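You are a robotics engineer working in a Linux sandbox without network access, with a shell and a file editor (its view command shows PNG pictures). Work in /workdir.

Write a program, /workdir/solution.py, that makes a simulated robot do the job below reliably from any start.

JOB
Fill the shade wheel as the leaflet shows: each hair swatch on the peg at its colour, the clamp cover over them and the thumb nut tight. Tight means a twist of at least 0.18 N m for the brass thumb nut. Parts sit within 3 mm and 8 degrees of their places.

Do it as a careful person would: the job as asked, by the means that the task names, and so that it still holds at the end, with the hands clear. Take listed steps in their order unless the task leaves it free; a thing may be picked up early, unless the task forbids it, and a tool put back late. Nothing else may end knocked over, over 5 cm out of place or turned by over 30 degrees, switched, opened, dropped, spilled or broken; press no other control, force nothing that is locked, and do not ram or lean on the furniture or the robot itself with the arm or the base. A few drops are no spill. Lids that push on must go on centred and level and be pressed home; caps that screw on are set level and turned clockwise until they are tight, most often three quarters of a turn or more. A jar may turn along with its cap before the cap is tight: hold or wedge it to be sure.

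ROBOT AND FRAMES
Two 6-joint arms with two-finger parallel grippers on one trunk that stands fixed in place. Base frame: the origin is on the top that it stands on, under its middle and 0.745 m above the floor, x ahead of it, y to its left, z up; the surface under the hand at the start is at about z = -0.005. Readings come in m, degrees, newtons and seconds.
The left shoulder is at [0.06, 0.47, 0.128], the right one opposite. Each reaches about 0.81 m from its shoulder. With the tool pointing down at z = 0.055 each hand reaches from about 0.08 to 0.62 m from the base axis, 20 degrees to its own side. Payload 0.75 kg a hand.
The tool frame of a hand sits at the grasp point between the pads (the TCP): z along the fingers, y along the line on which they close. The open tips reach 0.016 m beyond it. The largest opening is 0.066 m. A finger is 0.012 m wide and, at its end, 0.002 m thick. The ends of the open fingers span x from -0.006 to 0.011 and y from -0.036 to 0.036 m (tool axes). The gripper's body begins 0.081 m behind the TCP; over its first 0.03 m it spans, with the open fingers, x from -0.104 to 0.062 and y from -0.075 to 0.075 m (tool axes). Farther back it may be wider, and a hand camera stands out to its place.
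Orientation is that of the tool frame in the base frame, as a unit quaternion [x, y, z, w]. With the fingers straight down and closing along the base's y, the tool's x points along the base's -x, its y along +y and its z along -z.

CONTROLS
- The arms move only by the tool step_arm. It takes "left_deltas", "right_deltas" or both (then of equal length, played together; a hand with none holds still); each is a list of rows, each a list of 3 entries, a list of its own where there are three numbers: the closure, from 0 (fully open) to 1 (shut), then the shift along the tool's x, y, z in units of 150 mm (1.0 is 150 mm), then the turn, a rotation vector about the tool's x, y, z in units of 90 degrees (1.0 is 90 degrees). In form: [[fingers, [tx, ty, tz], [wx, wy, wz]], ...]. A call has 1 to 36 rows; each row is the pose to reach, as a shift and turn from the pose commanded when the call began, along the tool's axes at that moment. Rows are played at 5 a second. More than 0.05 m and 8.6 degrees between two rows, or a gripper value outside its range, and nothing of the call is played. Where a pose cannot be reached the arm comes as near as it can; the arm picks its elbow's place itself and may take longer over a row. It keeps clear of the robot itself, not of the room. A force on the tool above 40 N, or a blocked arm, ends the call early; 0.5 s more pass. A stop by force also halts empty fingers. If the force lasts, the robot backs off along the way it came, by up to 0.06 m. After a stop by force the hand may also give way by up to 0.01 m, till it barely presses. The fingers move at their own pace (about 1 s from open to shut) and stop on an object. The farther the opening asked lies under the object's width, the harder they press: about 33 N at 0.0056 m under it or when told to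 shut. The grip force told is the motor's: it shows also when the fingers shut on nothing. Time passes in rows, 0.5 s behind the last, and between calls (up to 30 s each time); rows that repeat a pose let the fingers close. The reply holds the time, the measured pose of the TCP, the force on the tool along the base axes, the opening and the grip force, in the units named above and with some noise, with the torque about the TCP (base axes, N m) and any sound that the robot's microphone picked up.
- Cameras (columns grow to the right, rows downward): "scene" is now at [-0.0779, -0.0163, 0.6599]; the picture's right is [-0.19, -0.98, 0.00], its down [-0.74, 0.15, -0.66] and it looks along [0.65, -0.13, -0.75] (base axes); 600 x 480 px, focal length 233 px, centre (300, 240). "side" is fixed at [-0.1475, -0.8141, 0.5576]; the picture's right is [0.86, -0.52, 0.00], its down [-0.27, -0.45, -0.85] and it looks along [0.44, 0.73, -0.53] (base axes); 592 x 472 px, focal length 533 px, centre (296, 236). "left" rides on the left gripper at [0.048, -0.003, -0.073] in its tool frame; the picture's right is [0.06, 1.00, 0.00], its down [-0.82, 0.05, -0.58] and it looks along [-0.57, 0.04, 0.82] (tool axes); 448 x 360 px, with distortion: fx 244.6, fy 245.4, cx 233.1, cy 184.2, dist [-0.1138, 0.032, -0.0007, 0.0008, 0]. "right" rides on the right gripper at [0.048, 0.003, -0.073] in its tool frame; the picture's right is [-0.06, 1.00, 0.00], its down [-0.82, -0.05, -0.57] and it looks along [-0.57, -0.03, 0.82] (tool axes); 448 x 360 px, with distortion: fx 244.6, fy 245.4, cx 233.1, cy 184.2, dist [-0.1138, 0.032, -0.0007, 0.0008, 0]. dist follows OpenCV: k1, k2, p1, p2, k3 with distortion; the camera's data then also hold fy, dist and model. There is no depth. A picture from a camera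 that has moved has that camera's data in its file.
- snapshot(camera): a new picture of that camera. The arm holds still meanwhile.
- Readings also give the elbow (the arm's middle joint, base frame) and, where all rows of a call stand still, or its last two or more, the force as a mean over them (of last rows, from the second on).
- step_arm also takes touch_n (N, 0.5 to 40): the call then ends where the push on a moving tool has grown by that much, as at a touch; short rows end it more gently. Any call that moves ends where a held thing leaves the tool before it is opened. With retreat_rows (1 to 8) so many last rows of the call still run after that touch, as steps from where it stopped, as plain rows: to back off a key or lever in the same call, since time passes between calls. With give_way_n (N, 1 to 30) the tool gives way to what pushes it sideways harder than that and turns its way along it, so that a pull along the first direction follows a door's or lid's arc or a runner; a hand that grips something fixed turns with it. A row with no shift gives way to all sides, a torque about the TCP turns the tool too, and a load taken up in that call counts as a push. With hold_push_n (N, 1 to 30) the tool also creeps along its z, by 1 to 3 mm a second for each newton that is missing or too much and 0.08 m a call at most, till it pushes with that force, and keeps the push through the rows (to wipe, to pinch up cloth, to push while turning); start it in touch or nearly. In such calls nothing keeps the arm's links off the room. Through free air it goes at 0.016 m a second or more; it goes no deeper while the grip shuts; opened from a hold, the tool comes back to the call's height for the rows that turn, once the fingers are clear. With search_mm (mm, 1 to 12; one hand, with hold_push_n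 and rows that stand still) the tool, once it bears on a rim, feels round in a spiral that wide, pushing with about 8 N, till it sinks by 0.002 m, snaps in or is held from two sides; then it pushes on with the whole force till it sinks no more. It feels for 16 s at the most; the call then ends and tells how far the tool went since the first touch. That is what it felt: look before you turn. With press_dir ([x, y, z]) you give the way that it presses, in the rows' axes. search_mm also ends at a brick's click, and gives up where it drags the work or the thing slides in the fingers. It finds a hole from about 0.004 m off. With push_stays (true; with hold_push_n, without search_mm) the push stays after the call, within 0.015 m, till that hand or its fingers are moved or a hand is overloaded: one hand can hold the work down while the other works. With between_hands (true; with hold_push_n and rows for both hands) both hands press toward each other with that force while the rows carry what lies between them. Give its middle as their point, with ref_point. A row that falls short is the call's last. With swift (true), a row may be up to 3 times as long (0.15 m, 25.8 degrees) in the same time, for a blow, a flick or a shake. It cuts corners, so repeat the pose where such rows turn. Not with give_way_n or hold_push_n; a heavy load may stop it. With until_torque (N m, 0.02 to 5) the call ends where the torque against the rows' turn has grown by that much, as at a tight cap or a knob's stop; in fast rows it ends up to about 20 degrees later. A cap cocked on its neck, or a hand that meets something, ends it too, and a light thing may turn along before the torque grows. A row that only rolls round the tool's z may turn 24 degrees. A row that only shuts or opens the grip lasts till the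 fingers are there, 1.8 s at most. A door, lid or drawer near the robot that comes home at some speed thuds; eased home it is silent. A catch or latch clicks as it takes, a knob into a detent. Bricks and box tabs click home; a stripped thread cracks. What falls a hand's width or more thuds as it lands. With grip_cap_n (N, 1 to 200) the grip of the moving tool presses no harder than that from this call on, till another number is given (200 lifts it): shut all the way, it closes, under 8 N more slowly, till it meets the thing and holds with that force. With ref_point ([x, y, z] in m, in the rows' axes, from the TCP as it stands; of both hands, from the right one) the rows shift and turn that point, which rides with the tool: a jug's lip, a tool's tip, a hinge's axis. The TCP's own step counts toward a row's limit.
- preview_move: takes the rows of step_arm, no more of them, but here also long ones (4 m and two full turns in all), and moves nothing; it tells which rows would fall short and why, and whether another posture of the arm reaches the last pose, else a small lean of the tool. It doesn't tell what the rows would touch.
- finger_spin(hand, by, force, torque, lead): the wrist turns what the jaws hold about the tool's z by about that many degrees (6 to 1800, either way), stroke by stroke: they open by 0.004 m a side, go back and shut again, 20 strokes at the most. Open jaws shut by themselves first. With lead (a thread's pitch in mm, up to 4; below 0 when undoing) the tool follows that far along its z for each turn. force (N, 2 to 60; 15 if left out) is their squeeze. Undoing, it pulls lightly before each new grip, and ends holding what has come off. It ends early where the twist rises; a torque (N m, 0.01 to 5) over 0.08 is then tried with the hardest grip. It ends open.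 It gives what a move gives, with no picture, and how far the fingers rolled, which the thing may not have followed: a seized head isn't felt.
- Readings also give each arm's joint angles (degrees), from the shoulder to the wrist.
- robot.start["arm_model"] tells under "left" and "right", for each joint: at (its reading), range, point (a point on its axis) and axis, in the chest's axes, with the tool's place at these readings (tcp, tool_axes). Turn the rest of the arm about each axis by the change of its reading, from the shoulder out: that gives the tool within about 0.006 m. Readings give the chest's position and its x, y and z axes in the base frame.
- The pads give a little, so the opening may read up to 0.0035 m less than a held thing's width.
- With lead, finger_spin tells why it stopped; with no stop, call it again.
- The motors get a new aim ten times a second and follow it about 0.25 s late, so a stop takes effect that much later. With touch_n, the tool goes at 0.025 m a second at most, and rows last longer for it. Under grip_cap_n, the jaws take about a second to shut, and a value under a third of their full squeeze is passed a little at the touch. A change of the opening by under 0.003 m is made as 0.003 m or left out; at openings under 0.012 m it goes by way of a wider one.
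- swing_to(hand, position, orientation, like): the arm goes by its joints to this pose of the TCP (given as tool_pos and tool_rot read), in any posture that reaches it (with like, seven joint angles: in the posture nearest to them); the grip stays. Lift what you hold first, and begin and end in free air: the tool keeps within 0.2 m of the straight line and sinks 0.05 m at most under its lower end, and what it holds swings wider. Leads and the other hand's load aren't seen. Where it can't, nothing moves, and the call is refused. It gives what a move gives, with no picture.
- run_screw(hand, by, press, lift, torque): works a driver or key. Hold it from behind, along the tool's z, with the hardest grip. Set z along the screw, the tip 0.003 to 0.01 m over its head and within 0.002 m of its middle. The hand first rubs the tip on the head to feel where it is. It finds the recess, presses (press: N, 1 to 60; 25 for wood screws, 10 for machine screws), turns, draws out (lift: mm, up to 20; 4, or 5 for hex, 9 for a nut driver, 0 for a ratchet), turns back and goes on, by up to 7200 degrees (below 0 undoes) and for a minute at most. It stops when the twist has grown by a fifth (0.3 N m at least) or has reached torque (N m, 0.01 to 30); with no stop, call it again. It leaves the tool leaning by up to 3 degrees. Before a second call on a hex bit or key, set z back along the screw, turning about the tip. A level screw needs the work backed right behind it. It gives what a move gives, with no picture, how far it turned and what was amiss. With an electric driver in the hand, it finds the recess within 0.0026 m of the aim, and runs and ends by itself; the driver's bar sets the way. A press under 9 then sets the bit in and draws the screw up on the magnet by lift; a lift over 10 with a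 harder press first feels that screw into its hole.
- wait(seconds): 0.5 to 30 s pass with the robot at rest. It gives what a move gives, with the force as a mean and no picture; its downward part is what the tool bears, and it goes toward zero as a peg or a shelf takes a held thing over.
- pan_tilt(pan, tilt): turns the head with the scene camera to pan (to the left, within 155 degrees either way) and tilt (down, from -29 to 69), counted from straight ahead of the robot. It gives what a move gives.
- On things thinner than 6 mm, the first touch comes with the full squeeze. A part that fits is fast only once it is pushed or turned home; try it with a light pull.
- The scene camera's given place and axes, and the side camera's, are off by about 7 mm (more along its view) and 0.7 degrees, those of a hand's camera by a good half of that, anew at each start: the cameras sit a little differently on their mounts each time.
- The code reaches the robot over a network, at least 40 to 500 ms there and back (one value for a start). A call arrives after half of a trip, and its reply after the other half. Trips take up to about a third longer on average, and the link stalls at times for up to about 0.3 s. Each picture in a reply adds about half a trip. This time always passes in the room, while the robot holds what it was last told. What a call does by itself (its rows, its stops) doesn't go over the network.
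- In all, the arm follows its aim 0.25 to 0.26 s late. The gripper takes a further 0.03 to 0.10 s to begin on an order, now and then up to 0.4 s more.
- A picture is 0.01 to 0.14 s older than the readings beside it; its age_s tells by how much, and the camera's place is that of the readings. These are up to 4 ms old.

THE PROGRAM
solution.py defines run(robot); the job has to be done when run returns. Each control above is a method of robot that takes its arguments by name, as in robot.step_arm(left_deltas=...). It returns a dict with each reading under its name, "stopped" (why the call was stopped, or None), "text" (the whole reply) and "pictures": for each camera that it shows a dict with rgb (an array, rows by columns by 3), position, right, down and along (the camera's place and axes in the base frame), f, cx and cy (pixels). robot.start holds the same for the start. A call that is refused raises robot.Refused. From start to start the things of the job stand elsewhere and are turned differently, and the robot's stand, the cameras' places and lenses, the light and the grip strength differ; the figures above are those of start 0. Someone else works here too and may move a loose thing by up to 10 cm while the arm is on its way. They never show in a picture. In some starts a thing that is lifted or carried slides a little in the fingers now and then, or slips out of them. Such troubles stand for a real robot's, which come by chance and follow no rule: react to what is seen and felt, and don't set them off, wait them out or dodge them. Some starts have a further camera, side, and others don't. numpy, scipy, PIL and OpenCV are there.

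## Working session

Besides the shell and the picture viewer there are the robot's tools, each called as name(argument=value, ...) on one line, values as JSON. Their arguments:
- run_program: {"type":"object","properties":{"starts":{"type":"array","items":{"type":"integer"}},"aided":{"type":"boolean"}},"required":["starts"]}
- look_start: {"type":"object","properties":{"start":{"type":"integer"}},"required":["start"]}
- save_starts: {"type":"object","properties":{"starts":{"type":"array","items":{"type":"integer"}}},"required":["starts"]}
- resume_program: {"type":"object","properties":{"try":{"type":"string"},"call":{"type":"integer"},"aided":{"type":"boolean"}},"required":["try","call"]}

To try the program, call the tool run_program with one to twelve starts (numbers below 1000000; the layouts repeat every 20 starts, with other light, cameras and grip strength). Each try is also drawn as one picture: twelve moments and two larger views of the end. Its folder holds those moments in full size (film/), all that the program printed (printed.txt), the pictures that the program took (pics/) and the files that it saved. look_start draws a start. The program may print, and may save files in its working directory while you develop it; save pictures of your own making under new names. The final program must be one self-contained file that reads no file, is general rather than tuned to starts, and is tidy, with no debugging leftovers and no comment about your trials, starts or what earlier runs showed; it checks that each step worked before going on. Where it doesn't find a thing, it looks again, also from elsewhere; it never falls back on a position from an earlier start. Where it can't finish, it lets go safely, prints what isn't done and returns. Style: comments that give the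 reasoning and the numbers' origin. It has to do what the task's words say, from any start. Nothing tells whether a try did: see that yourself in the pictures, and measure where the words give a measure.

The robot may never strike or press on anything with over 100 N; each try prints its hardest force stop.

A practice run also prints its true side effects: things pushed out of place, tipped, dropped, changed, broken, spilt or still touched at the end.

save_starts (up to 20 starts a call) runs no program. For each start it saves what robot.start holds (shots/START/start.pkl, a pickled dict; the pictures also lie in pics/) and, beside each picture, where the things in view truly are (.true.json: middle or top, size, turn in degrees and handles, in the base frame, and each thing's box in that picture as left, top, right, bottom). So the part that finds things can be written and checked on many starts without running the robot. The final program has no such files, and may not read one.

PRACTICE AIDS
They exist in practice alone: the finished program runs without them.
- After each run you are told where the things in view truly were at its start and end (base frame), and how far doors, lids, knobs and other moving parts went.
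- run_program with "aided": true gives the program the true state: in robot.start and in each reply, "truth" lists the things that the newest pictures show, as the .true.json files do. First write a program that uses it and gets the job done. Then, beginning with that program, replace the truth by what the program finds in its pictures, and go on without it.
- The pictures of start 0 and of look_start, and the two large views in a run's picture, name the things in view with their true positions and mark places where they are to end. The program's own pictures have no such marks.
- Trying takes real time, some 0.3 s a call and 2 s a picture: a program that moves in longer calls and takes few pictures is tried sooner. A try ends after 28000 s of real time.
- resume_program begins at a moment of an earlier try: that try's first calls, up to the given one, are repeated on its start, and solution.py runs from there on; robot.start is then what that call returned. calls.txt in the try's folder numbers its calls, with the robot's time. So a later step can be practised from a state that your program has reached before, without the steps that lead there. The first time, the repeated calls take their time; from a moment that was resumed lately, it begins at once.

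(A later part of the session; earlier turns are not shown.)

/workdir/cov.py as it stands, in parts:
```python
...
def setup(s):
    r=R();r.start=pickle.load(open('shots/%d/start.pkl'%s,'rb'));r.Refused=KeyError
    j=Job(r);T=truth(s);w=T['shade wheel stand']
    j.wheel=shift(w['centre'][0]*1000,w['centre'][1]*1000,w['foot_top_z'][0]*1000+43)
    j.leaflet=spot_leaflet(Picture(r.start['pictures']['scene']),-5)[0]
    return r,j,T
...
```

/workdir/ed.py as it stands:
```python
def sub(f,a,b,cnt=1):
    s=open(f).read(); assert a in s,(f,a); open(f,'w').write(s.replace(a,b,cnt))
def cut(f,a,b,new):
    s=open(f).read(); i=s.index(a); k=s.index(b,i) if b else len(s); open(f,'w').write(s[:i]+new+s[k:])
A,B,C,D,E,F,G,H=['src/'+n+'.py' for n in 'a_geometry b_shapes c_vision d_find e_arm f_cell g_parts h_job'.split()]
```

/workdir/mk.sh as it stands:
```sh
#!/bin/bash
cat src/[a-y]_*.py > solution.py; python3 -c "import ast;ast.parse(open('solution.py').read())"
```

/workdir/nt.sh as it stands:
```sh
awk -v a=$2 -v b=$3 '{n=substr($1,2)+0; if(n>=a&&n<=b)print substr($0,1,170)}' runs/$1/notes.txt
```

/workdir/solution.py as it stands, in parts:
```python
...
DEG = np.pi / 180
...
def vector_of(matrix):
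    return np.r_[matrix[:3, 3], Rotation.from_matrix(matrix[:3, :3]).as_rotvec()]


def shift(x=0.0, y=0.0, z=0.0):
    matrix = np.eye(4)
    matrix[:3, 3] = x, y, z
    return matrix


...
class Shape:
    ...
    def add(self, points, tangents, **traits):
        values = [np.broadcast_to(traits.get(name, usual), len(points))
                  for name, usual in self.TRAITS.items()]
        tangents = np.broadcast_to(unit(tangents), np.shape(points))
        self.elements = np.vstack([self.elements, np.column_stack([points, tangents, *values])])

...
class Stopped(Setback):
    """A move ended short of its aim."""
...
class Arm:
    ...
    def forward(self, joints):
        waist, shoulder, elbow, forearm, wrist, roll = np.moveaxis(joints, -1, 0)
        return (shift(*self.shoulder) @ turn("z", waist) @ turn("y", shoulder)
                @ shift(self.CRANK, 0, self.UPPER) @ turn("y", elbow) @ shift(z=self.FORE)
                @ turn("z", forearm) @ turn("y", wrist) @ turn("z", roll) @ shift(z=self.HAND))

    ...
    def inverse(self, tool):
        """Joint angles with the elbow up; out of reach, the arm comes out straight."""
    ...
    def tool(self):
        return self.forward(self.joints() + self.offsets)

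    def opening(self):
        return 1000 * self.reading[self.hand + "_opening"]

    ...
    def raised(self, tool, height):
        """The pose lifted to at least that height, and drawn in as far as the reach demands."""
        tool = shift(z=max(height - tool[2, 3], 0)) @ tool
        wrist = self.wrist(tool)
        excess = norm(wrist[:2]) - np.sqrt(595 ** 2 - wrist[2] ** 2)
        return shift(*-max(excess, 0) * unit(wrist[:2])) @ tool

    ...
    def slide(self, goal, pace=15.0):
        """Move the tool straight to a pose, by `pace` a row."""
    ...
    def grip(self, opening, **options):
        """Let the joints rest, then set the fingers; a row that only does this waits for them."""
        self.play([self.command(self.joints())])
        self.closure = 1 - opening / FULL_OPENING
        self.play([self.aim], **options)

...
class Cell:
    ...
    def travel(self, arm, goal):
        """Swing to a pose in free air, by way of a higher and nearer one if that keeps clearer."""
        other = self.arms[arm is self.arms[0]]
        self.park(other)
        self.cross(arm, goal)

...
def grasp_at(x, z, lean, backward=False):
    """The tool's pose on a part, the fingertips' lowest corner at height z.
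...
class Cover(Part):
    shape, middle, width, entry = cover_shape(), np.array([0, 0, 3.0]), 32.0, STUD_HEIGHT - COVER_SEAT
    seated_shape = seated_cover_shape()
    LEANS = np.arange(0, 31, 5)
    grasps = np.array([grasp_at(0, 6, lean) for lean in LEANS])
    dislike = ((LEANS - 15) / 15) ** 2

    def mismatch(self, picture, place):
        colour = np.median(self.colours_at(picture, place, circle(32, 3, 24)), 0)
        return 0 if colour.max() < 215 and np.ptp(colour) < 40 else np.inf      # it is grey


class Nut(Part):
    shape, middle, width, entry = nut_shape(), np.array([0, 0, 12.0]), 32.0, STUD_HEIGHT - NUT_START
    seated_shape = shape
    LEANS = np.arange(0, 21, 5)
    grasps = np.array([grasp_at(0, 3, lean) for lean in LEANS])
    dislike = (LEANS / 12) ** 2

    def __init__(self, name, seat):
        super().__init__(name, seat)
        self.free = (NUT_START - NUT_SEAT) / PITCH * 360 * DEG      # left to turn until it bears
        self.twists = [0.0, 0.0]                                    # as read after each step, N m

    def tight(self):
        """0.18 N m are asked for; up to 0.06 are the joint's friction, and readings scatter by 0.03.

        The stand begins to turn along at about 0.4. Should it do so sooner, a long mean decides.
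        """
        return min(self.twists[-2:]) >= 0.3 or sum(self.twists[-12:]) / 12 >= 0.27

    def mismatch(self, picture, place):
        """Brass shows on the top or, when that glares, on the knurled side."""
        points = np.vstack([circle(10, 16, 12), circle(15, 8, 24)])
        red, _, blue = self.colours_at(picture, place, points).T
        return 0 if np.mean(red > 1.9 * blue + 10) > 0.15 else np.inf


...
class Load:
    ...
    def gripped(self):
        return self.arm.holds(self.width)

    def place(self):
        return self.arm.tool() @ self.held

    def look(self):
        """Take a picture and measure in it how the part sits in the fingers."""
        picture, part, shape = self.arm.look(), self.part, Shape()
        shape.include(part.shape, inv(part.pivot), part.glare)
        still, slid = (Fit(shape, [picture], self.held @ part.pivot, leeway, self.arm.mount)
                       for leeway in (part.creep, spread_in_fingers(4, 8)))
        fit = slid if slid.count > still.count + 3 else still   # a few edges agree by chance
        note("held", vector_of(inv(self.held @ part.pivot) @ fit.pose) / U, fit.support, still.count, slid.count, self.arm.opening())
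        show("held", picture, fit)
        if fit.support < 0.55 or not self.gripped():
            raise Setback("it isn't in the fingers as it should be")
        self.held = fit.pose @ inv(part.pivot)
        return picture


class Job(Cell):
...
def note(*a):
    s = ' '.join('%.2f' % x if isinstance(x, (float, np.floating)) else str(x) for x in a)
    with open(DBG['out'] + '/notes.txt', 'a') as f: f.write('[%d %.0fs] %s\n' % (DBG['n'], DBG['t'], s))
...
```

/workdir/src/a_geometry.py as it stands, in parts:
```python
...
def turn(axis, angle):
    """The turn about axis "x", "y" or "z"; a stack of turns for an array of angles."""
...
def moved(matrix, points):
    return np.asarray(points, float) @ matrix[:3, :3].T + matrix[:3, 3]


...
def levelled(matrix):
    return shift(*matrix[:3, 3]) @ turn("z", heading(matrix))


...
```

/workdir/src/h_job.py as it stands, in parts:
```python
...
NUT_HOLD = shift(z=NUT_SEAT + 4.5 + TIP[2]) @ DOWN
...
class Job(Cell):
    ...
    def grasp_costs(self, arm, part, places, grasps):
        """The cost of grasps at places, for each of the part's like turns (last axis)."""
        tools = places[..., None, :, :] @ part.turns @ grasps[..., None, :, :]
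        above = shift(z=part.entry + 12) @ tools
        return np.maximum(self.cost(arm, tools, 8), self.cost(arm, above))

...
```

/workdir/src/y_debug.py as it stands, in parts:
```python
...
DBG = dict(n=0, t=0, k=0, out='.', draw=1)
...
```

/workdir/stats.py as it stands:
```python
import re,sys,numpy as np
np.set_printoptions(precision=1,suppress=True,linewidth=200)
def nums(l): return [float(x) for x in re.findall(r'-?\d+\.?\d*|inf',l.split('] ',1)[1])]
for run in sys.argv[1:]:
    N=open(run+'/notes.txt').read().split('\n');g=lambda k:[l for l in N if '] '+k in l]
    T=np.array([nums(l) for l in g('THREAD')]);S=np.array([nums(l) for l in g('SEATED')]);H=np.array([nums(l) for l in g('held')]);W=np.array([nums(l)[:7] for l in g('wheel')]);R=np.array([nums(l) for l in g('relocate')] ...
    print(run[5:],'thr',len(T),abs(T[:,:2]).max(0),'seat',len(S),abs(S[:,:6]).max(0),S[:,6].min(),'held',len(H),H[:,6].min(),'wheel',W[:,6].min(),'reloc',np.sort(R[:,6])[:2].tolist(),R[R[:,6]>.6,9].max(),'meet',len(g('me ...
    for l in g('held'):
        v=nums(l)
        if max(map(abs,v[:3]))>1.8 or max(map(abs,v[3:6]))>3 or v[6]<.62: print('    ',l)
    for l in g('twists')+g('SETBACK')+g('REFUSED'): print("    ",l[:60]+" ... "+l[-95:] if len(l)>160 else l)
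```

```bash
cd /workdir && grep -h -B3 -A8 "SETBACK clamp" runs/026_start39/notes.txt | cut -c1-150; grep -l "left the tool" runs/*/notes.txt; grep -h -B3 -A3 "SETBACK.*left the tool" runs/018_start21/notes.txt | cut -c1-150; python3 stats.py runs/026_start35 runs/026_start39 runs/026_start40| cut -c1-250
```

```text
[445 586s]    at 11.15 [-0.35  0.41 -0.52] [ 2.80 -2.20  6.40] 377.52
[448 589s] held [-1.97  0.15  0.23  0.19  1.12 -0.00] 0.86 48 48 28.60
[449 592s] STOP stopped in row 7 (left hand): the held thing left the tool; the commanded pose is now the measured one 407.81
[449 592s] SETBACK clamp cover stopped in row 7 (left hand): the held thing left the tool; the commanded pose is now the measured one
[459 603s] sighting Cover [402.29 202.66   2.78   0.05   0.07  -0.00] [('clamp ', 0.0), ('red sw', inf)] 0.21
[459 603s] plan clamp cover 2.11 0.22 0.38
[459 603s]   grasp left 4
[462 607s] relocate [-1.23  0.25  0.39 -0.12 -0.23  0.00] 0.88 60 60 0 3.18
[464 608s] relocate [-0.00  0.06  0.11  0.01 -0.13  0.00] 0.84 112 112 0 3.29
[465 610s]    at 11.00 [0.08 1.23 0.86] [ 4.30 -1.90  6.20] 492.21
[468 612s] held [-0.34  0.21  0.15 -0.53 -0.10  0.00] 0.81 47 47 30.60
[472 619s] held [ 0.35 -0.15  0.11  0.81  1.42 -0.00] 0.88 51 51 30.60
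runs/018_start21/notes.txt
runs/026_start39/notes.txt
[400 430s]    at 9.53 [ 0.80 -1.34 -0.49] [2.80 2.80 6.20] [ 0.07 -1.03 -0.18  0.05 -0.17 -0.12]
[401 431s]    at 9.53 [-0.84 -0.38 -0.20] [-3.70 -2.40  2.90] [ 0.07 -1.03 -0.18  0.05 -0.04 -0.13]
[403 432s] held [-0.07  0.52 -0.01 -0.28  0.28  0.00] 0.92 35 37 31.10
[404 435s] SETBACK thumb nut the right arm was stopped: stopped in row 8 (right hand): the held thing left the tool; the commanded pose is now the mea
[410 441s] sighting Nut [ 384.50 -309.89    7.21   -0.00   -0.00   -0.00] [('thumb ', 0.0), ('red sw', inf)] 0.16
[410 441s] plan thumb nut 0.50 0.00 0.50
[410 441s]   grasp right 0
026_start35 thr 14 [1.3 0.6] seat 27 [0.6 0.5 4.2 1.3 6.  1.1] 0.75 held 62 0.79 wheel 0.71 reloc [0.74, 0.77] 3.19 meet 3 at 100 sight 12 stops 0
     [127 165s] held [-0.68 -0.01 -0.75  0.08  6.96  0.40] 0.93 39 38 10.70
     [249 304s] held [-0.11  0.06 -0.09 -0.03  3.67  0.58] 0.92 33 34 10.70
     [548 658s] twists -34.57 [0.00 0.00 0.12 0.08 0.03 0.06 0.09 0.05 0.03 0.01 0.02 0.03 0.02 0.05 0.08 0.06 0.20 0.27 0.34 0.34]
026_start39 thr 14 [0.7 0.6] seat 27 [0.6 0.6 2.3 1.7 4.2 0.8] 0.74 held 65 0.58 wheel 0.88 reloc [0.0, 0.79] 2.85 meet 4 at 90 sight 12 stops 1
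     [157 229s] held [-1.24  0.11  2.00 -0.02  1.05  0.05] 0.78 29 35 10.90
     [371 500s] held [ 0.01 -0.04  0.08 -0.07  3.75 -0.21] 0.86 32 33 10.90
     [448 589s] held [-1.97  0.15  0.23  0.19  1.12 -0.00] 0.86 48 48 28.60
     [497 647s] held [-0.51  0.01  0.01  0.03 -0.68  0.00] 0.58 18 19 31.00
     [590 784s] twists -56.43 [0.00 0.00 0.04 0.03 0.11 0.04 0.08 0.08 0.01 0.08 0.06 0.08 0.08 0.02 0.04 0.08 0.13 0.26 0.29 0.27 0.33 0.34]
     [113 170s] SETBACK yellow swatch it isn't where it was
     [449 592s] SETBACK clamp cover stopped in row 7 (left hand): the held thing left the tool; the commanded pose is now the measured one
026_start40 thr 14 [1.  0.8] seat 27 [0.6 0.5 3.  0.9 3.4 1.3] 0.82 held 64 0.78 wheel 0.84 reloc [0.77, 0.81] 1.57 meet 4 at 90 sight 12 stops 0
     [565 608s] twists -29.16 [0.00 0.00 0.05 0.06 0.03 0.11 0.00 0.07 0.05 0.02 0.04 0.05 0.06 0.05 0.03 0.20 0.20 0.27 0.23 0.25 0.32 0.33]
```

```bash
cd /workdir && ./nt.sh 026_start39 437 446; ls runs/026_start39/dbg | grep -E "^04(4|6|9)"; python3 - <<'E'
import cv2,glob,numpy as np
fs=[sorted(glob.glob('/workdir/runs/026_start39/dbg/%04d_*'%n))[0] for n in (444,448,468,497)]
ims=[cv2.resize(cv2.imread(f),None,fx=.5,fy=.5,interpolation=cv2.INTER_AREA) for f in fs]
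cv2.imwrite('/tmp/a.png',np.vstack([np.hstack(ims[:2]),np.hstack(ims[2:])]))
E
```

```text
[439 577s] wheel [-0.47 -0.05  0.07 -0.02 -0.28 -0.23] [0.93] 548
[439 577s] SEATED red swatch [-0.15 -0.14  0.85 -0.53  0.40 -0.27] 0.88 42
[439 577s] wheel [-0.01 -0.04  0.10 -0.01 -0.34 -0.05] [0.94] 554
[439 577s] SEATED orange swatch [ 0.21  0.51  0.49 -1.66  0.87 -0.05] 0.85 44
[439 577s] wheel [ 0.03  0.02  0.16  0.01 -0.33  0.03] [0.94] 562
[439 577s] SEATED yellow swatch [-0.07  0.01 -0.83 -0.02 -0.05 -0.69] 0.74 31
[439 577s] wheel [-0.01 -0.01  0.14  0.02 -0.33 -0.01] [0.94] 540
[439 577s] SEATED green swatch [-0.12 -0.02  0.02  0.03 -0.76  0.03] 0.83 54
[439 577s] wheel [ 0.03 -0.01  0.10 -0.01 -0.34  0.03] [0.92] 540
[439 577s] SEATED teal swatch [-0.01  0.02  0.13  0.43 -0.04 -0.54] 0.92 48
[439 577s] wheel [-0.04  0.02  0.18  0.01 -0.31 -0.03] [0.93] 564
[439 577s] SEATED blue swatch [-0.08  0.15 -0.11  0.09  0.81 -0.47] 1.00 30
[439 577s] wheel [ 0.01 -0.01  0.15  0.02 -0.32  0.01] [0.92] 565
[439 577s] SEATED purple swatch [ 0.10 -0.05  0.16  0.29  0.62 -0.32] 1.00 27
[439 577s] wheel [-0.01  0.00  0.16  0.03 -0.32 -0.00] [0.93] 559
[439 577s] SEATED pink swatch [ 0.07  0.03 -0.53  0.01  0.44  0.01] 0.97 36
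[439 577s] wheel [ 0.05  0.00  0.11 -0.03 -0.26 -0.06] [0.92] 535
[439 577s] SEATED white swatch [ 0.22  0.11  0.90 -0.48  0.60  0.12] 0.95 58
[439 577s] wheel [-0.00  0.01  0.18  0.04 -0.24 -0.01] [0.93] 539
[439 577s] SEATED grey swatch [ 0.00  0.25 -0.38 -0.62 -0.40  0.58] 0.93 57
[439 577s] wheel [-0.07 -0.04  0.04 -0.02 -0.36  0.07] [0.93] 560
[439 577s] SEATED brown swatch [ 0.30 -0.37  1.13  0.61  1.37  0.83] 1.00 37
[439 577s] wheel [-0.00  0.01  0.03 -0.03 -0.33 -0.00] [0.92] 542
[439 577s] SEATED black swatch [ 0.14 -0.00  1.01 -0.72  0.89 -0.04] 0.96 46
[439 577s] plan clamp cover 0.11 0.00 0.00
[439 577s]   grasp left 4
[442 583s] relocate [-0.41 -3.04 -3.08  0.20  0.36  0.00] 0.83 58 58 0 3.33
[444 584s] relocate [-0.02  0.04  0.12  0.11  0.07 -0.00] 0.84 113 112 0 3.44
[445 586s]    at 11.15 [-0.35  0.41 -0.52] [ 2.80 -2.20  6.40] 377.52
0442_part.jpg
0444_part.jpg
0448_held.jpg
0462_part.jpg
0464_part.jpg
0468_held.jpg
0491_part.jpg
0493_part.jpg
0497_held.jpg
```

View /tmp/a.png

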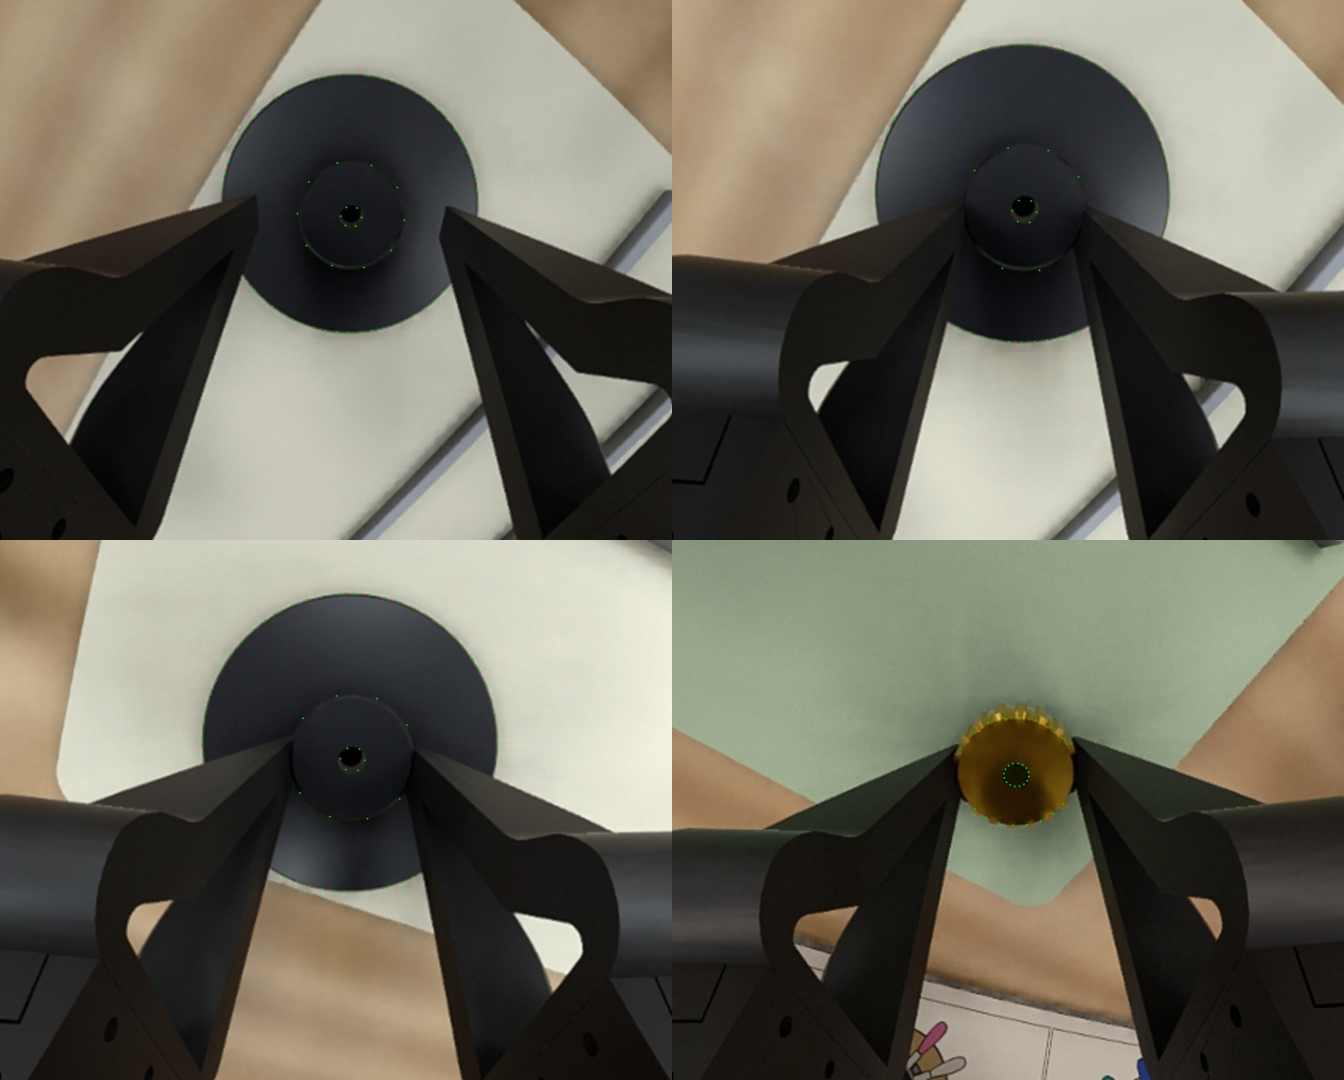

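```bash
cd /workdir && cat > rg.py <<'E'
import glob,re,sys
for f in sorted(glob.glob('runs/'+sys.argv[1]+'/notes.txt')):
    o=[];name=''
    for l in open(f):
        t=l.split()
        if t[2]=='plan': name=t[3];g=None;k=0
        if name not in('clamp','thumb'): continue
        v=re.findall(r'-?\d+\.\d+',l)
        if t[2]=='grasp' and g is None: g=int(t[4])*5;o.append('| %s %d'%(name,g))
        if t[2]=='held': o.append('(%.1f %.0f %s)'%(float(v[0]),float(v[4]),v[-1][:4]))
    print(f[5:16],*o)
E
python3 rg.py '01[89]*'; python3 rg.py '02*'
```

```text
018_start21 | clamp 15 (0.2 -1 30.5) (-0.1 0 30.5) (-0.0 -0 30.5) (0.0 0 30.5) | thumb 0 | thumb 0 | thumb 0 (-0.1 0 31.1) | thumb 0 (0.4 2 30.2) (0.0 0 30.2) (-0.0 0 30.2) (-0.3 1 30.5)
018_start22 | clamp 15 | clamp 15 (-0.0 -0 30.7) (0.3 1 30.7) (-0.1 -0 30.7) (-0.1 -1 30.7) | thumb 0 (0.5 0 30.2) (-0.1 -0 30.2) (-0.1 0 30.2) (-0.1 0 30.2)
019_start23 | clamp 30 (-0.2 0 30.4) (0.1 0 30.4) (-0.0 -0 30.4) (0.1 1 30.4) | thumb 0 (-0.8 -2 31.1) (-0.1 0 31.0) (-0.1 0 31.0) (-0.2 -1 31.1)
019_start25 | clamp 20 (-0.4 1 30.7) (-0.0 -0 30.7) (-0.0 -0 30.7) (-0.1 -1 30.7) | thumb 0 (0.5 -1 30.4) (-0.3 4 30.4) (-0.0 -0 30.4) (0.0 -0 30.4) (0.0 0 30.4) (0.0 0 30.4) (-0.0 -0 30.4) (0.0 -0 30.4) (0.0 0 30.4)
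019_start27 | clamp 20 (-1.1 0 30.0) (0.3 1 30.0) (-0.1 -1 30.0) (-0.1 -0 30.0) | thumb 0 (-0.3 -1 31.2) (0.0 1 31.2) (-0.0 0 31.2) (0.0 0 31.2)
019_start29 | clamp 15 (-0.3 -0 30.8) (0.0 -0 30.8) (0.0 0 30.8) (-0.0 -0 30.8) | thumb 0 (0.0 1 31.0) (-0.0 -0 31.0) | thumb 0 (-0.1 -0 31.0) (-0.0 -1 31.0) (-0.1 -0 31.0) (-0.3 -1 31.0)
020_start24 | clamp 20 (0.2 0 30.5) (0.1 0 30.5) (0.1 0 30.5) (-0.0 -0 30.5) | thumb 0 (0.0 -1 30.5) (-0.0 0 30.5) (0.0 0 30.5) (-0.1 -0 30.5)
020_start27 | clamp 20 (0.3 0 30.0) (-0.0 -0 30.0) (0.0 0 30.0) (0.0 -0 30.0) | thumb 10 (-0.1 -1 30.4) (-0.1 -1 30.4) (-0.1 -0 30.4) (-0.1 -0 30.4)
020_start31 | clamp 30 (-0.5 -0 28.5) (0.5 2 28.5) (-0.0 -0 28.5) (-0.5 -2 28.5) | thumb 0 (0.1 -1 31.2) (-0.2 -1 31.2) (-0.1 -0 31.2) (-0.1 -0 31.2)
020_start36 | clamp 15 (-0.4 0 28.7) (0.1 0 28.7) (-0.1 -0 28.7) (0.1 0 28.7) | thumb 0 (-0.2 -1 30.4) (-0.1 0 30.4) (-0.0 0 30.4) (-0.1 -0 30.4)
021_start26
021_start28
021_start30 | clamp 15 (0.2 1 30.8) (0.1 1 30.8) (-0.0 -0 30.8) (0.8 -3 30.4) | thumb 10 (-0.5 -1 30.4) (0.0 -1 30.4) (-0.0 -0 30.4) (-0.5 -1 30.4)
021_start32
021_start33 | clamp 15 (-0.8 -0 28.9) (0.2 0 28.9) (-0.2 -1 28.9) (0.1 0 28.9) | thumb 5 (-0.1 -1 31.3) (0.0 -0 31.3) (-0.1 -0 31.3) (-0.1 -1 31.3)
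024_start26 | clamp 15 (-0.3 0 30.8) (0.0 -0 30.8) (0.0 0 30.8) (0.0 0 30.8) | thumb 10 (-0.2 -0 31.1) (0.0 -1 31.1) (-0.1 -1 31.1) (-0.3 -0 31.3)
024_start28 | clamp 15 (-0.6 1 28.7) (-0.1 -1 28.7) (-0.0 -0 28.7) (0.0 0 28.7) | thumb 0 (0.0 -0 31.0) (-0.1 -0 30.9) (-0.0 0 30.9) (-0.0 0 30.9)
024_start32 | clamp 15 (0.2 0 30.6) (0.2 1 30.6) (0.0 0 30.6) (-0.2 -1 30.6) | thumb 10 (-0.3 -1 30.8) (-0.1 -1 30.8) (-0.1 -0 30.8) (0.0 0 30.6)
024_start34 | clamp 15 (-0.5 -0 30.7) (-0.0 0 30.7) (0.1 0 30.7) (0.1 0 30.7) | thumb 0 (-0.2 -1 30.4) (-0.1 1 30.4) (-0.0 0 30.4) (-0.0 -0 30.4)
026_start35 | clamp 15 (-0.2 -0 30.7) (0.2 1 30.5) (0.0 0 30.5) (0.0 0 30.5) | thumb 0 (-0.1 -0 30.7) (-0.0 -0 30.7) (0.0 -0 30.7) (0.4 0 30.7)
026_start37 | clamp 15 (0.2 1 29.7) (-0.1 -0 29.4) (-0.0 -0 29.4) (-0.0 -0 29.4) | thumb 10 (-0.3 -1 30.4) (-0.0 -1 30.4) (-0.1 -0 30.4) (-0.2 -0 30.4)
026_start38 | clamp 15 (-0.2 -1 28.9) (0.2 1 28.9) (0.1 0 28.9) (-0.3 -1 28.9) | thumb 0 (-0.3 -1 31.2) (-0.1 -0 31.2) (-0.0 0 31.2) (-0.6 -1 31.2)
026_start39 | clamp 20 (-2.0 1 28.6) | clamp 20 (-0.3 -0 30.6) (0.3 1 30.6) (-0.0 0 30.6) (0.0 -0 30.6) | thumb 5 (-0.5 -1 31.0) (0.1 -1 31.0) (-0.1 -1 31.0) (-0.1 -1 31.0)
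026_start40 | clamp 20 (-0.9 -1 28.7) (0.3 1 28.7) (0.0 0 28.7) (-0.1 -0 28.7) | thumb 0 (-0.1 -1 31.0) (-0.0 -0 31.0) (-0.0 -0 31.0) (-0.2 -1 31.0)
026_start48 | clamp 15 (0.1 -0 29.9) (0.3 1 29.9) (0.0 0 29.9) (0.1 -1 29.9) | thumb 5 (-0.1 -1 30.6) (0.0 -0 30.6) (-0.0 -0 30.6) (-0.4 -1 30.6)
```

```bash
cd /workdir && python3 - <<'E'
from ed import *
sub(G,"np.array([0, 0, 3.0]), 32.0,","np.array([0, 0, 3.0]), 31.0,")
sub(G,"grasp_at(0, 6, lean)","grasp_at(-0.5 - 4 * np.tan(lean * DEG), 6, lean)")
sub(G,"grasp_at(0, 3, lean)","grasp_at(-0.5 - 6 * np.tan(lean * DEG), 3, lean)")
sub(H,"fit.support < 0.55 or not self.gripped()","fit.support < 0.5 or not self.gripped()")
E
cat > x_drop.py <<'E'

_take = Job.take; _dropped = set(); _rng = np.random.default_rng(1)
def take(self, arm, part, sighting, grasp):
    _take(self, arm, part, sighting, grasp)
    if part.name not in _dropped:
        _dropped.add(part.name)
        if MODE == 0:
            arm.slide(shift(z=-_rng.uniform(20, 70)) @ arm.tool())
        else:
            q0 = arm.inverse(arm.tool()); q1 = arm.inverse(arm.raised(self.wheel @ part.seat @ grasp, self.table + 145))
            with suppress(Setback): self.travel(arm, arm.forward(q0 + _rng.uniform(0.2, 1) * (q1 - q0)))
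        note("DROP", part.name, vector_of(self.load.place()) / U)
        arm.grip(arm.opening() + 12); arm.grip(0); arm.aim = None
        raise Stopped("dropped")
Job.take = take
E
./mk.sh; (cat x_drop.py; echo "MODE = 0") >> solution.py
```

```text
(no output)
```

run_program(starts=[33,37])

```text
start 33: the program ran to its end; ended at 1015 s after 929 calls; force stops 0; side effects: none; picture: runs/027_start33/film.png
truly, at the start (base frame, m): shade wheel stand middle [0.299, -0.014, 0.036], turned 78.0 degrees; red hair swatch middle [0.287, -0.251, 0.014], turned 7.0 degrees; orange hair swatch middle [0.307, -0.4, 0.014], turned 7.0 degrees; yellow hair swatch middle [0.244, 0.262, 0.014], turned 2.0 degrees; green hair swatch middle [0.313, -0.449, 0.014], turned 7.0 degrees; teal hair swatch middle [0.239, 0.412, 0.014], turned 2.0 degrees; blue hair swatch middle [0.247, 0.162, 0.014], turned 2.0 degrees; purple hair swatch middle [0.294, -0.3, 0.014], turned 7.0 degrees; pink hair swatch middle [0.242, 0.312, 0.014], turned 2.0 degrees; white hair swatch middle [0.281, -0.201, 0.014], turned 7.0 degrees; grey hair swatch middle [0.3, -0.35, 0.014], turned 7.0 degrees; brown hair swatch middle [0.241, 0.362, 0.014], turned 2.0 degrees; black hair swatch middle [0.246, 0.212, 0.014], turned 2.0 degrees; clamp cover middle [0.372, 0.192, 0.011], turned -116.0 degrees; brass thumb nut middle [0.414, -0.204, 0.011], turned 58.0 degrees; shade wheel leaflet middle [0.595, -0.055, 0.13], turned -84.0 degrees
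truly, at the end (base frame, m): shade wheel stand middle [0.302, -0.02, 0.036], turned 68.0 degrees; red hair swatch middle [0.231, 0.009, 0.045], turned 157.0 degrees; orange hair swatch middle [0.255, 0.04, 0.045], turned 128.0 degrees; yellow hair swatch middle [0.292, 0.056, 0.045], turned 97.0 degrees; green hair swatch middle [0.331, 0.052, 0.045], turned 68.0 degrees; teal hair swatch middle [0.363, 0.027, 0.045], turned 38.0 degrees; blue hair swatch middle [0.378, -0.009, 0.045], turned 9.0 degrees; purple hair swatch middle [0.373, -0.049, 0.045], turned -22.0 degrees; pink hair swatch middle [0.35, -0.081, 0.045], turned -52.0 degrees; white hair swatch middle [0.313, -0.097, 0.045], turned -82.0 degrees; grey hair swatch middle [0.274, -0.092, 0.045], turned -112.0 degrees; brown hair swatch middle [0.242, -0.068, 0.045], turned -143.0 degrees; black hair swatch middle [0.226, -0.031, 0.045], turned -172.0 degrees; clamp cover middle [0.302, -0.02, 0.057], turned -78.0 degrees; brass thumb nut middle [0.302, -0.02, 0.073], turned -69.0 degrees; green parts board middle [0.35, -0.318, 0.004], turned -83.0 degrees
red swatch: dropped
orange swatch: dropped
yellow swatch: dropped
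green swatch: dropped
teal swatch: dropped
blue swatch: dropped
purple swatch: dropped
pink swatch: dropped
white swatch: dropped
grey swatch: dropped
brown swatch: dropped
black swatch: dropped
clamp cover: dropped
thumb nut: dropped
Done: the wheel is filled and clamped tight.

start 37: the program ran to its end; ended at 449 s after 337 calls; force stops 0; side effects: none; picture: runs/027_start37/film.png
truly, at the start (base frame, m): shade wheel stand middle [0.305, 0.016, 0.038], turned -88.0 degrees; red hair swatch middle [0.279, -0.187, 0.016], turned 1.0 degrees; orange hair swatch middle [0.282, -0.337, 0.016], turned 1.0 degrees; yellow hair swatch middle [0.255, 0.337, 0.016], turned -1.0 degrees; green hair swatch middle [0.284, -0.387, 0.016], turned 1.0 degrees; teal hair swatch middle [0.258, 0.487, 0.016], turned -1.0 degrees; blue hair swatch middle [0.253, 0.237, 0.016], turned -1.0 degrees; purple hair swatch middle [0.28, -0.237, 0.016], turned 1.0 degrees; pink hair swatch middle [0.256, 0.387, 0.016], turned -1.0 degrees; white hair swatch middle [0.277, -0.137, 0.016], turned 1.0 degrees; grey hair swatch middle [0.281, -0.287, 0.016], turned 1.0 degrees; brown hair swatch middle [0.257, 0.437, 0.016], turned -1.0 degrees; black hair swatch middle [0.254, 0.287, 0.016], turned -1.0 degrees; clamp cover middle [0.387, 0.284, 0.013], turned 75.0 degrees; brass thumb nut middle [0.408, -0.157, 0.013], turned 12.0 degrees; green parts board middle [0.333, -0.26, 0.006], turned -89.0 degrees
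truly, at the end (base frame, m): shade wheel stand middle [0.305, 0.016, 0.038], turned -88.0 degrees; red hair swatch middle [0.382, 0.019, 0.047], turned 2.0 degrees; orange hair swatch middle [0.373, -0.02, 0.047], turned -27.0 degrees; yellow hair swatch middle [0.346, -0.049, 0.047], turned -58.0 degrees; green hair swatch middle [0.271, -0.406, 0.012], turned 37.0 degrees; teal hair swatch middle [0.258, 0.487, 0.016], turned -1.0 degrees; blue hair swatch middle [0.253, 0.237, 0.016], turned -1.0 degrees; purple hair swatch middle [0.28, -0.237, 0.016], turned 1.0 degrees; pink hair swatch middle [0.256, 0.387, 0.016], turned -1.0 degrees; white hair swatch middle [0.277, -0.137, 0.016], turned 1.0 degrees; grey hair swatch middle [0.281, -0.287, 0.016], turned 1.0 degrees; brown hair swatch middle [0.257, 0.437, 0.016], turned -1.0 degrees; black hair swatch middle [0.254, 0.287, 0.016], turned -1.0 degrees; clamp cover middle [0.387, 0.284, 0.013], turned 75.0 degrees; brass thumb nut middle [0.408, -0.157, 0.013], turned 12.0 degrees; cream parts board middle [0.308, 0.361, 0.006], turned -91.0 degrees
red swatch: dropped
orange swatch: dropped
yellow swatch: dropped
green swatch: dropped
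green swatch: it isn't where it was
green swatch: it isn't where it was
green swatch: it isn't where it was
green swatch: it isn't where it was
green swatch: it isn't where it was
green swatch: it isn't where it was
green swatch: it isn't where it was
Giving up: the green swatch couldn't be fitted
Not done: the green swatch isn't in its place; the teal swatch isn't in its place; the blue swatch isn't in its place; the purple swatch isn't in its place; the pink swatch isn't in its place; the white swatch isn't in its place; the grey swatch isn't in its place; the brown swatch isn't in its place; the black swatch isn't in its place; the clamp cover isn't in its place; the thumb nut isn't in its place; the thumb nut isn't tight
```

```bash
cd /workdir && grep -A22 "DROP green" runs/027_start37/notes.txt | cut -c1-150; grep -h sighting runs/027_start33/notes.txt | awk '{ if (($8>3||$8<-3||$9>3||$9<-3)) print substr($0,1,110)}' | head -20; cat > sh4.py <<'E'
import cv2,glob,numpy as np,sys
run=sys.argv[1]
fs=[sorted(glob.glob('/workdir/runs/%s/dbg/%04d_*'%(run,int(n))))[0] for n in sys.argv[2:]] if len(sys.argv)>2 else sorted(glob.glob('/workdir/runs/%s/dbg/*'%run))[-2:]
ims=[cv2.resize(cv2.imread(f),None,fx=.5,fy=.5,interpolation=cv2.INTER_AREA) for f in fs]
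cv2.imwrite('/tmp/a.png',np.vstack([np.hstack(ims[i:i+2]) for i in range(0,len(ims),2)]))
E
python3 sh4.py 027_start37
```

```text
[220 291s] DROP green swatch [ 243.67 -385.36   61.11   -0.03    0.17    2.89]
[224 295s] SETBACK green swatch dropped
[245 321s] sighting Cover [378.44 289.66   4.66   0.03  -0.32  -0.00] [('clamp ', 0.0), ('red sw', inf)] 0.21
[248 325s] sighting Swatch [ 239.49 -284.39   11.56    0.02   -0.10    4.03] [('grey s', 0.4), ('white ', 3.3)] 0.13
[251 330s] sighting Swatch [203.89 290.56  12.73  -0.05   0.05  -0.18] [('black ', 2.1), ('grey s', 12.2)] 0.19
[251 330s] sighting Swatch [203.50 240.65  12.73  -0.03   0.03  -0.02] [('blue s', 0.7), ('teal s', 59.1)] 0.15
[251 330s] sighting Swatch [204.39 390.28  14.22   0.01  -0.01  -0.29] [('pink s', 4.3), ('white ', 25.2)] 0.16
[254 335s] sighting Swatch [ 238.32 -234.29   11.11   -0.03   -0.07    2.75] [('purple', 0.3), ('blue s', 62.9)] 0.17
[254 335s] sighting Swatch [ 238.71 -234.46    9.48   -0.03   -0.25    2.74] [('purple', 0.3), ('blue s', 62.8)] 0.19
[257 340s] sighting Swatch [203.65 240.20  13.07   0.01  -0.03  -0.18] [('blue s', 0.6), ('teal s', 59.2)] 0.17
[272 362s] sighting Swatch [ 234.06 -134.79   10.77   -0.02   -0.04    2.66] [('white ', 0.2), ('grey s', 5.4)] 0.18
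[272 362s] sighting Swatch [ 241.15 -285.95    9.19   -0.09   -0.10    1.14] [('grey s', 0.5), ('white ', 2.9)] 0.14
[272 362s] sighting Swatch [ 236.96 -420.56   13.36    0.34    6.38   28.00] [('green ', 7.4), ('teal s', 121.2)] 0.04
[272 362s] plan green swatch 0.69 0.35 0.35
[272 362s]   grasp right (28.5, 20, False)
[275 367s] relocate [ -0.38  -6.32 -15.01  -2.03  -5.99   3.64] 0.44 27 22 13.68 -1.72
[275 367s] SETBACK green swatch it isn't where it was
[282 375s] sighting Swatch [ 240.15 -429.07    8.13    0.01   -0.00   37.03] [('green ', 10.9), ('black ', 45.9)] 0.06
[282 375s] plan green swatch 0.69 0.35 0.35
[282 375s]   grasp right (28.5, 20, False)
[285 380s] relocate [ 0.50 -0.78 -6.57 -0.01  0.03 -0.11] 0.49 30 29 6.93 1.56
[285 380s] SETBACK green swatch it isn't where it was
[292 388s] sighting Swatch [ 240.00 -429.60    7.60    0.02   -0.01   37.26] [('green ', 14.7), ('black ', 42.1)] 0.05
[32 62s] sighting Swatch [ 247.19 -253.21   11.12    0.02   -0.06    7.57] [('red sw', 0.5), ('orange', 33.5)]
[32 62s] sighting Swatch [ 267.26 -401.85   10.66    0.00    0.01    7.66] [('orange', 0.0), ('yellow', 30.1)]
[32 62s] sighting Swatch [ 253.93 -302.77   11.60    0.04   -0.01    7.70] [('purple', 0.5), ('blue s', 61.0)]
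[32 62s] sighting Swatch [ 239.74 -202.14    7.34   -0.04   -0.04    7.88] [('white ', 0.3), ('grey s', 5.6)] 
[32 62s] sighting Swatch [ 260.58 -352.23   11.84    0.01   -0.08    8.75] [('grey s', 0.4), ('white ', 3.5)] 
[32 62s] sighting Swatch [ 273.65 -451.90   10.12   -0.03    0.04    8.15] [('green ', 0.1), ('teal s', 88.1)]
[57 88s] sighting Swatch [ 254.35 -286.53   13.74   -0.02    0.02   40.32] [('red sw', 0.5), ('orange', 34.0)]
[57 88s] sighting Swatch [ 239.81 -203.26    9.94   -0.03   -0.02    7.82] [('white ', 0.3), ('grey s', 4.7)] 
[57 88s] sighting Nut [ 414.57 -200.23    3.40   -0.02    0.04   -0.00] [('thumb ', 0.0), ('red sw', inf)] 0.1
[109 140s] sighting Swatch [ 268.57 -403.11   11.86    0.01   -0.01    8.83] [('orange', 0.2), ('yellow', 30.3
[109 140s] sighting Swatch [ 273.62 -451.30   11.19   -0.03   -0.04    7.54] [('green ', 0.1), ('teal s', 88.3
[221 256s] sighting Swatch [ 267.64 -450.78   12.49    0.01    0.02    8.09] [('green ', 0.1), ('teal s', 88.2
[395 434s] sighting Swatch [ 249.61 -305.85   12.39    0.01    0.04    8.71] [('purple', 0.6), ('blue s', 60.2
[521 565s] sighting Swatch [ 250.78 -252.22    6.92   -0.01    0.01   60.14] [('white ', 0.3), ('grey s', 5.3)
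[570 616s] sighting Swatch [ 249.76 -359.82   14.03    0.06   -0.08   15.47] [('grey s', 0.4), ('white ', 2.3)
```

View /tmp/a.png

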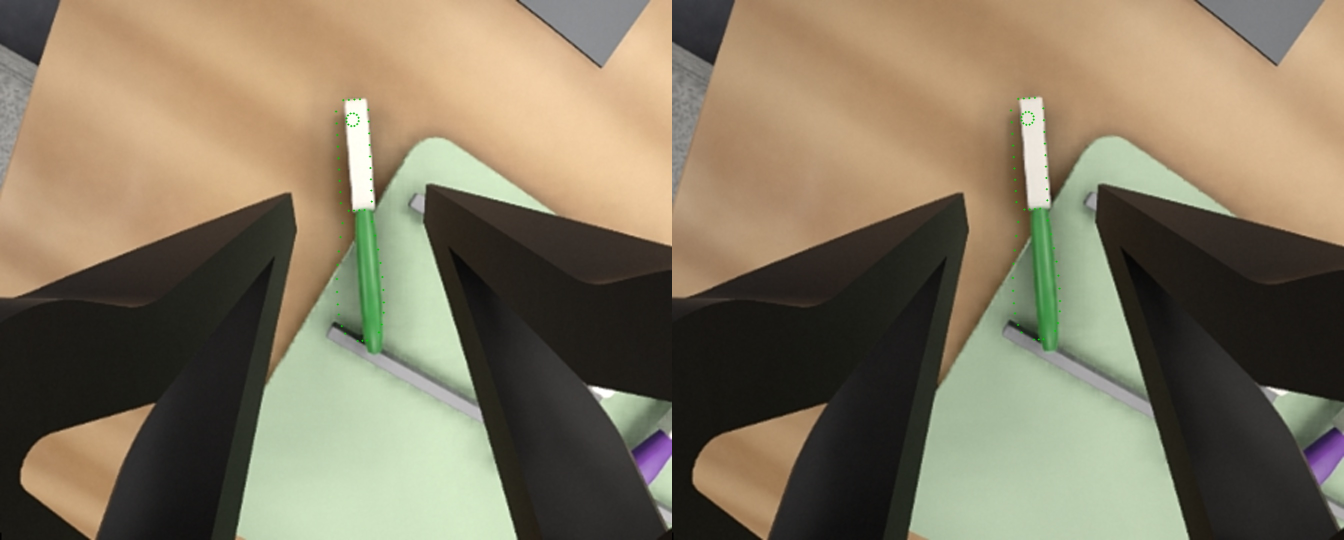

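```bash
cd /workdir && cat > rw.py <<'E'
from cov import *
rng=np.random.default_rng(1);DBG['out']='/tmp';A_=[]
def worst(j):
    c=[min((np.where(p.fit_for_seat,j.grasp_costs(a,p,j.wheel@p.seat,p.grasps).min(1)+p.dislike/2,np.inf)).min() for a in j.arms) for p in j.parts]
    return max(c),min(j.grasp_costs(a,j.parts[-1],j.wheel,NUT_HOLD).min() for a in j.arms)
for s in range(20):
    r,j,T=setup(s);w=j.wheel=j.wheel@turn('z',(T['shade wheel stand']['yaw']+90)*DEG);c0=worst(j);o=[]
    for k in range(24):
        d=rng.uniform(40,100);j.wheel=shift(d*np.cos(k*15*DEG),d*np.sin(k*15*DEG))@w
        if (levelled(j.leaflet)[:3,0]@(j.leaflet-j.wheel)[:3,3])<95: continue
        hit=False
        for n,t in T.items():
            if 'board' in n:
                q=abs(moved(inv(shift(*np.array(t['centre'])*1000)@turn('z',t['yaw']*DEG)),j.wheel[:3,3]))[:2]-np.array(t['size'][:2])*500
                hit|=norm(np.maximum(q,0))<60
        if not hit: o.append(worst(j))
    o=np.array(o);A_.append(o)
    print(s,w[:2,3],'leaf',round(levelled(j.leaflet)[:3,0]@(j.leaflet-w)[:3,3]),np.round(c0,1),len(o),np.isinf(o).sum(0),(o>7).sum(0))
A_=np.vstack(A_);print(np.isinf(A_).mean(0),(A_>7).mean(0))
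E
python3 rw.py
```

```text
0 [273.00 -68.00] leaf 214 [0.70 0.00] 24 [0 0] [0 0]
1 [352.00 -15.00] leaf 166 [2.20 2.20] 20 [0 0] [0 0]
2 [261.00 -65.00] leaf 227 [1.70 0.00] 24 [0 0] [0 0]
3 [ 309.00 -118.00] leaf 176 [0.20 0.00] 23 [0 0] [0 0]
4 [292.00 -49.00] leaf 193 [0.50 0.00] 23 [0 0] [0 0]
5 [353.00 -14.00] leaf 148 [2.30 2.40] 21 [0 0] [0 0]
6 [260.00  42.00] leaf 205 [0.30 0.00] 24 [0 0] [0 0]
7 [347.00 -13.00] leaf 146 [2.10 2.10] 19 [0 0] [0 0]
8 [317.00 -13.00] leaf 143 [2.50 1.10] 18 [0 0] [0 0]
9 [301.00  55.00] leaf 191 [0.40 0.00] 22 [0 0] [0 0]
10 [315.00  13.00] leaf 160 [1.20 0.80] 23 [0 0] [0 0]
11 [360.00 -78.00] leaf 167 [0.70 0.00] 21 [0 2] [0 2]
12 [323.00  30.00] leaf 150 [1.10 0.40] 19 [0 0] [0 0]
13 [299.00 -14.00] leaf 205 [1.10 0.60] 24 [0 0] [0 0]
14 [265.00 -26.00] leaf 210 [0.90 0.00] 24 [0 0] [0 0]
15 [279.00 -40.00] leaf 190 [0.50 0.00] 24 [0 0] [0 0]
16 [256.00 -28.00] leaf 183 [1.80 0.00] 24 [0 0] [0 0]
17 [305.00  16.00] leaf 201 [1.80 0.60] 24 [0 0] [0 0]
18 [272.00 -44.00] leaf 263 [0.90 0.00] 24 [0 0] [0 0]
19 [340.00 -25.00] leaf 175 [1.40 1.10] 22 [0 0] [0 0]
[0.00 0.00] [0.00 0.00]
```

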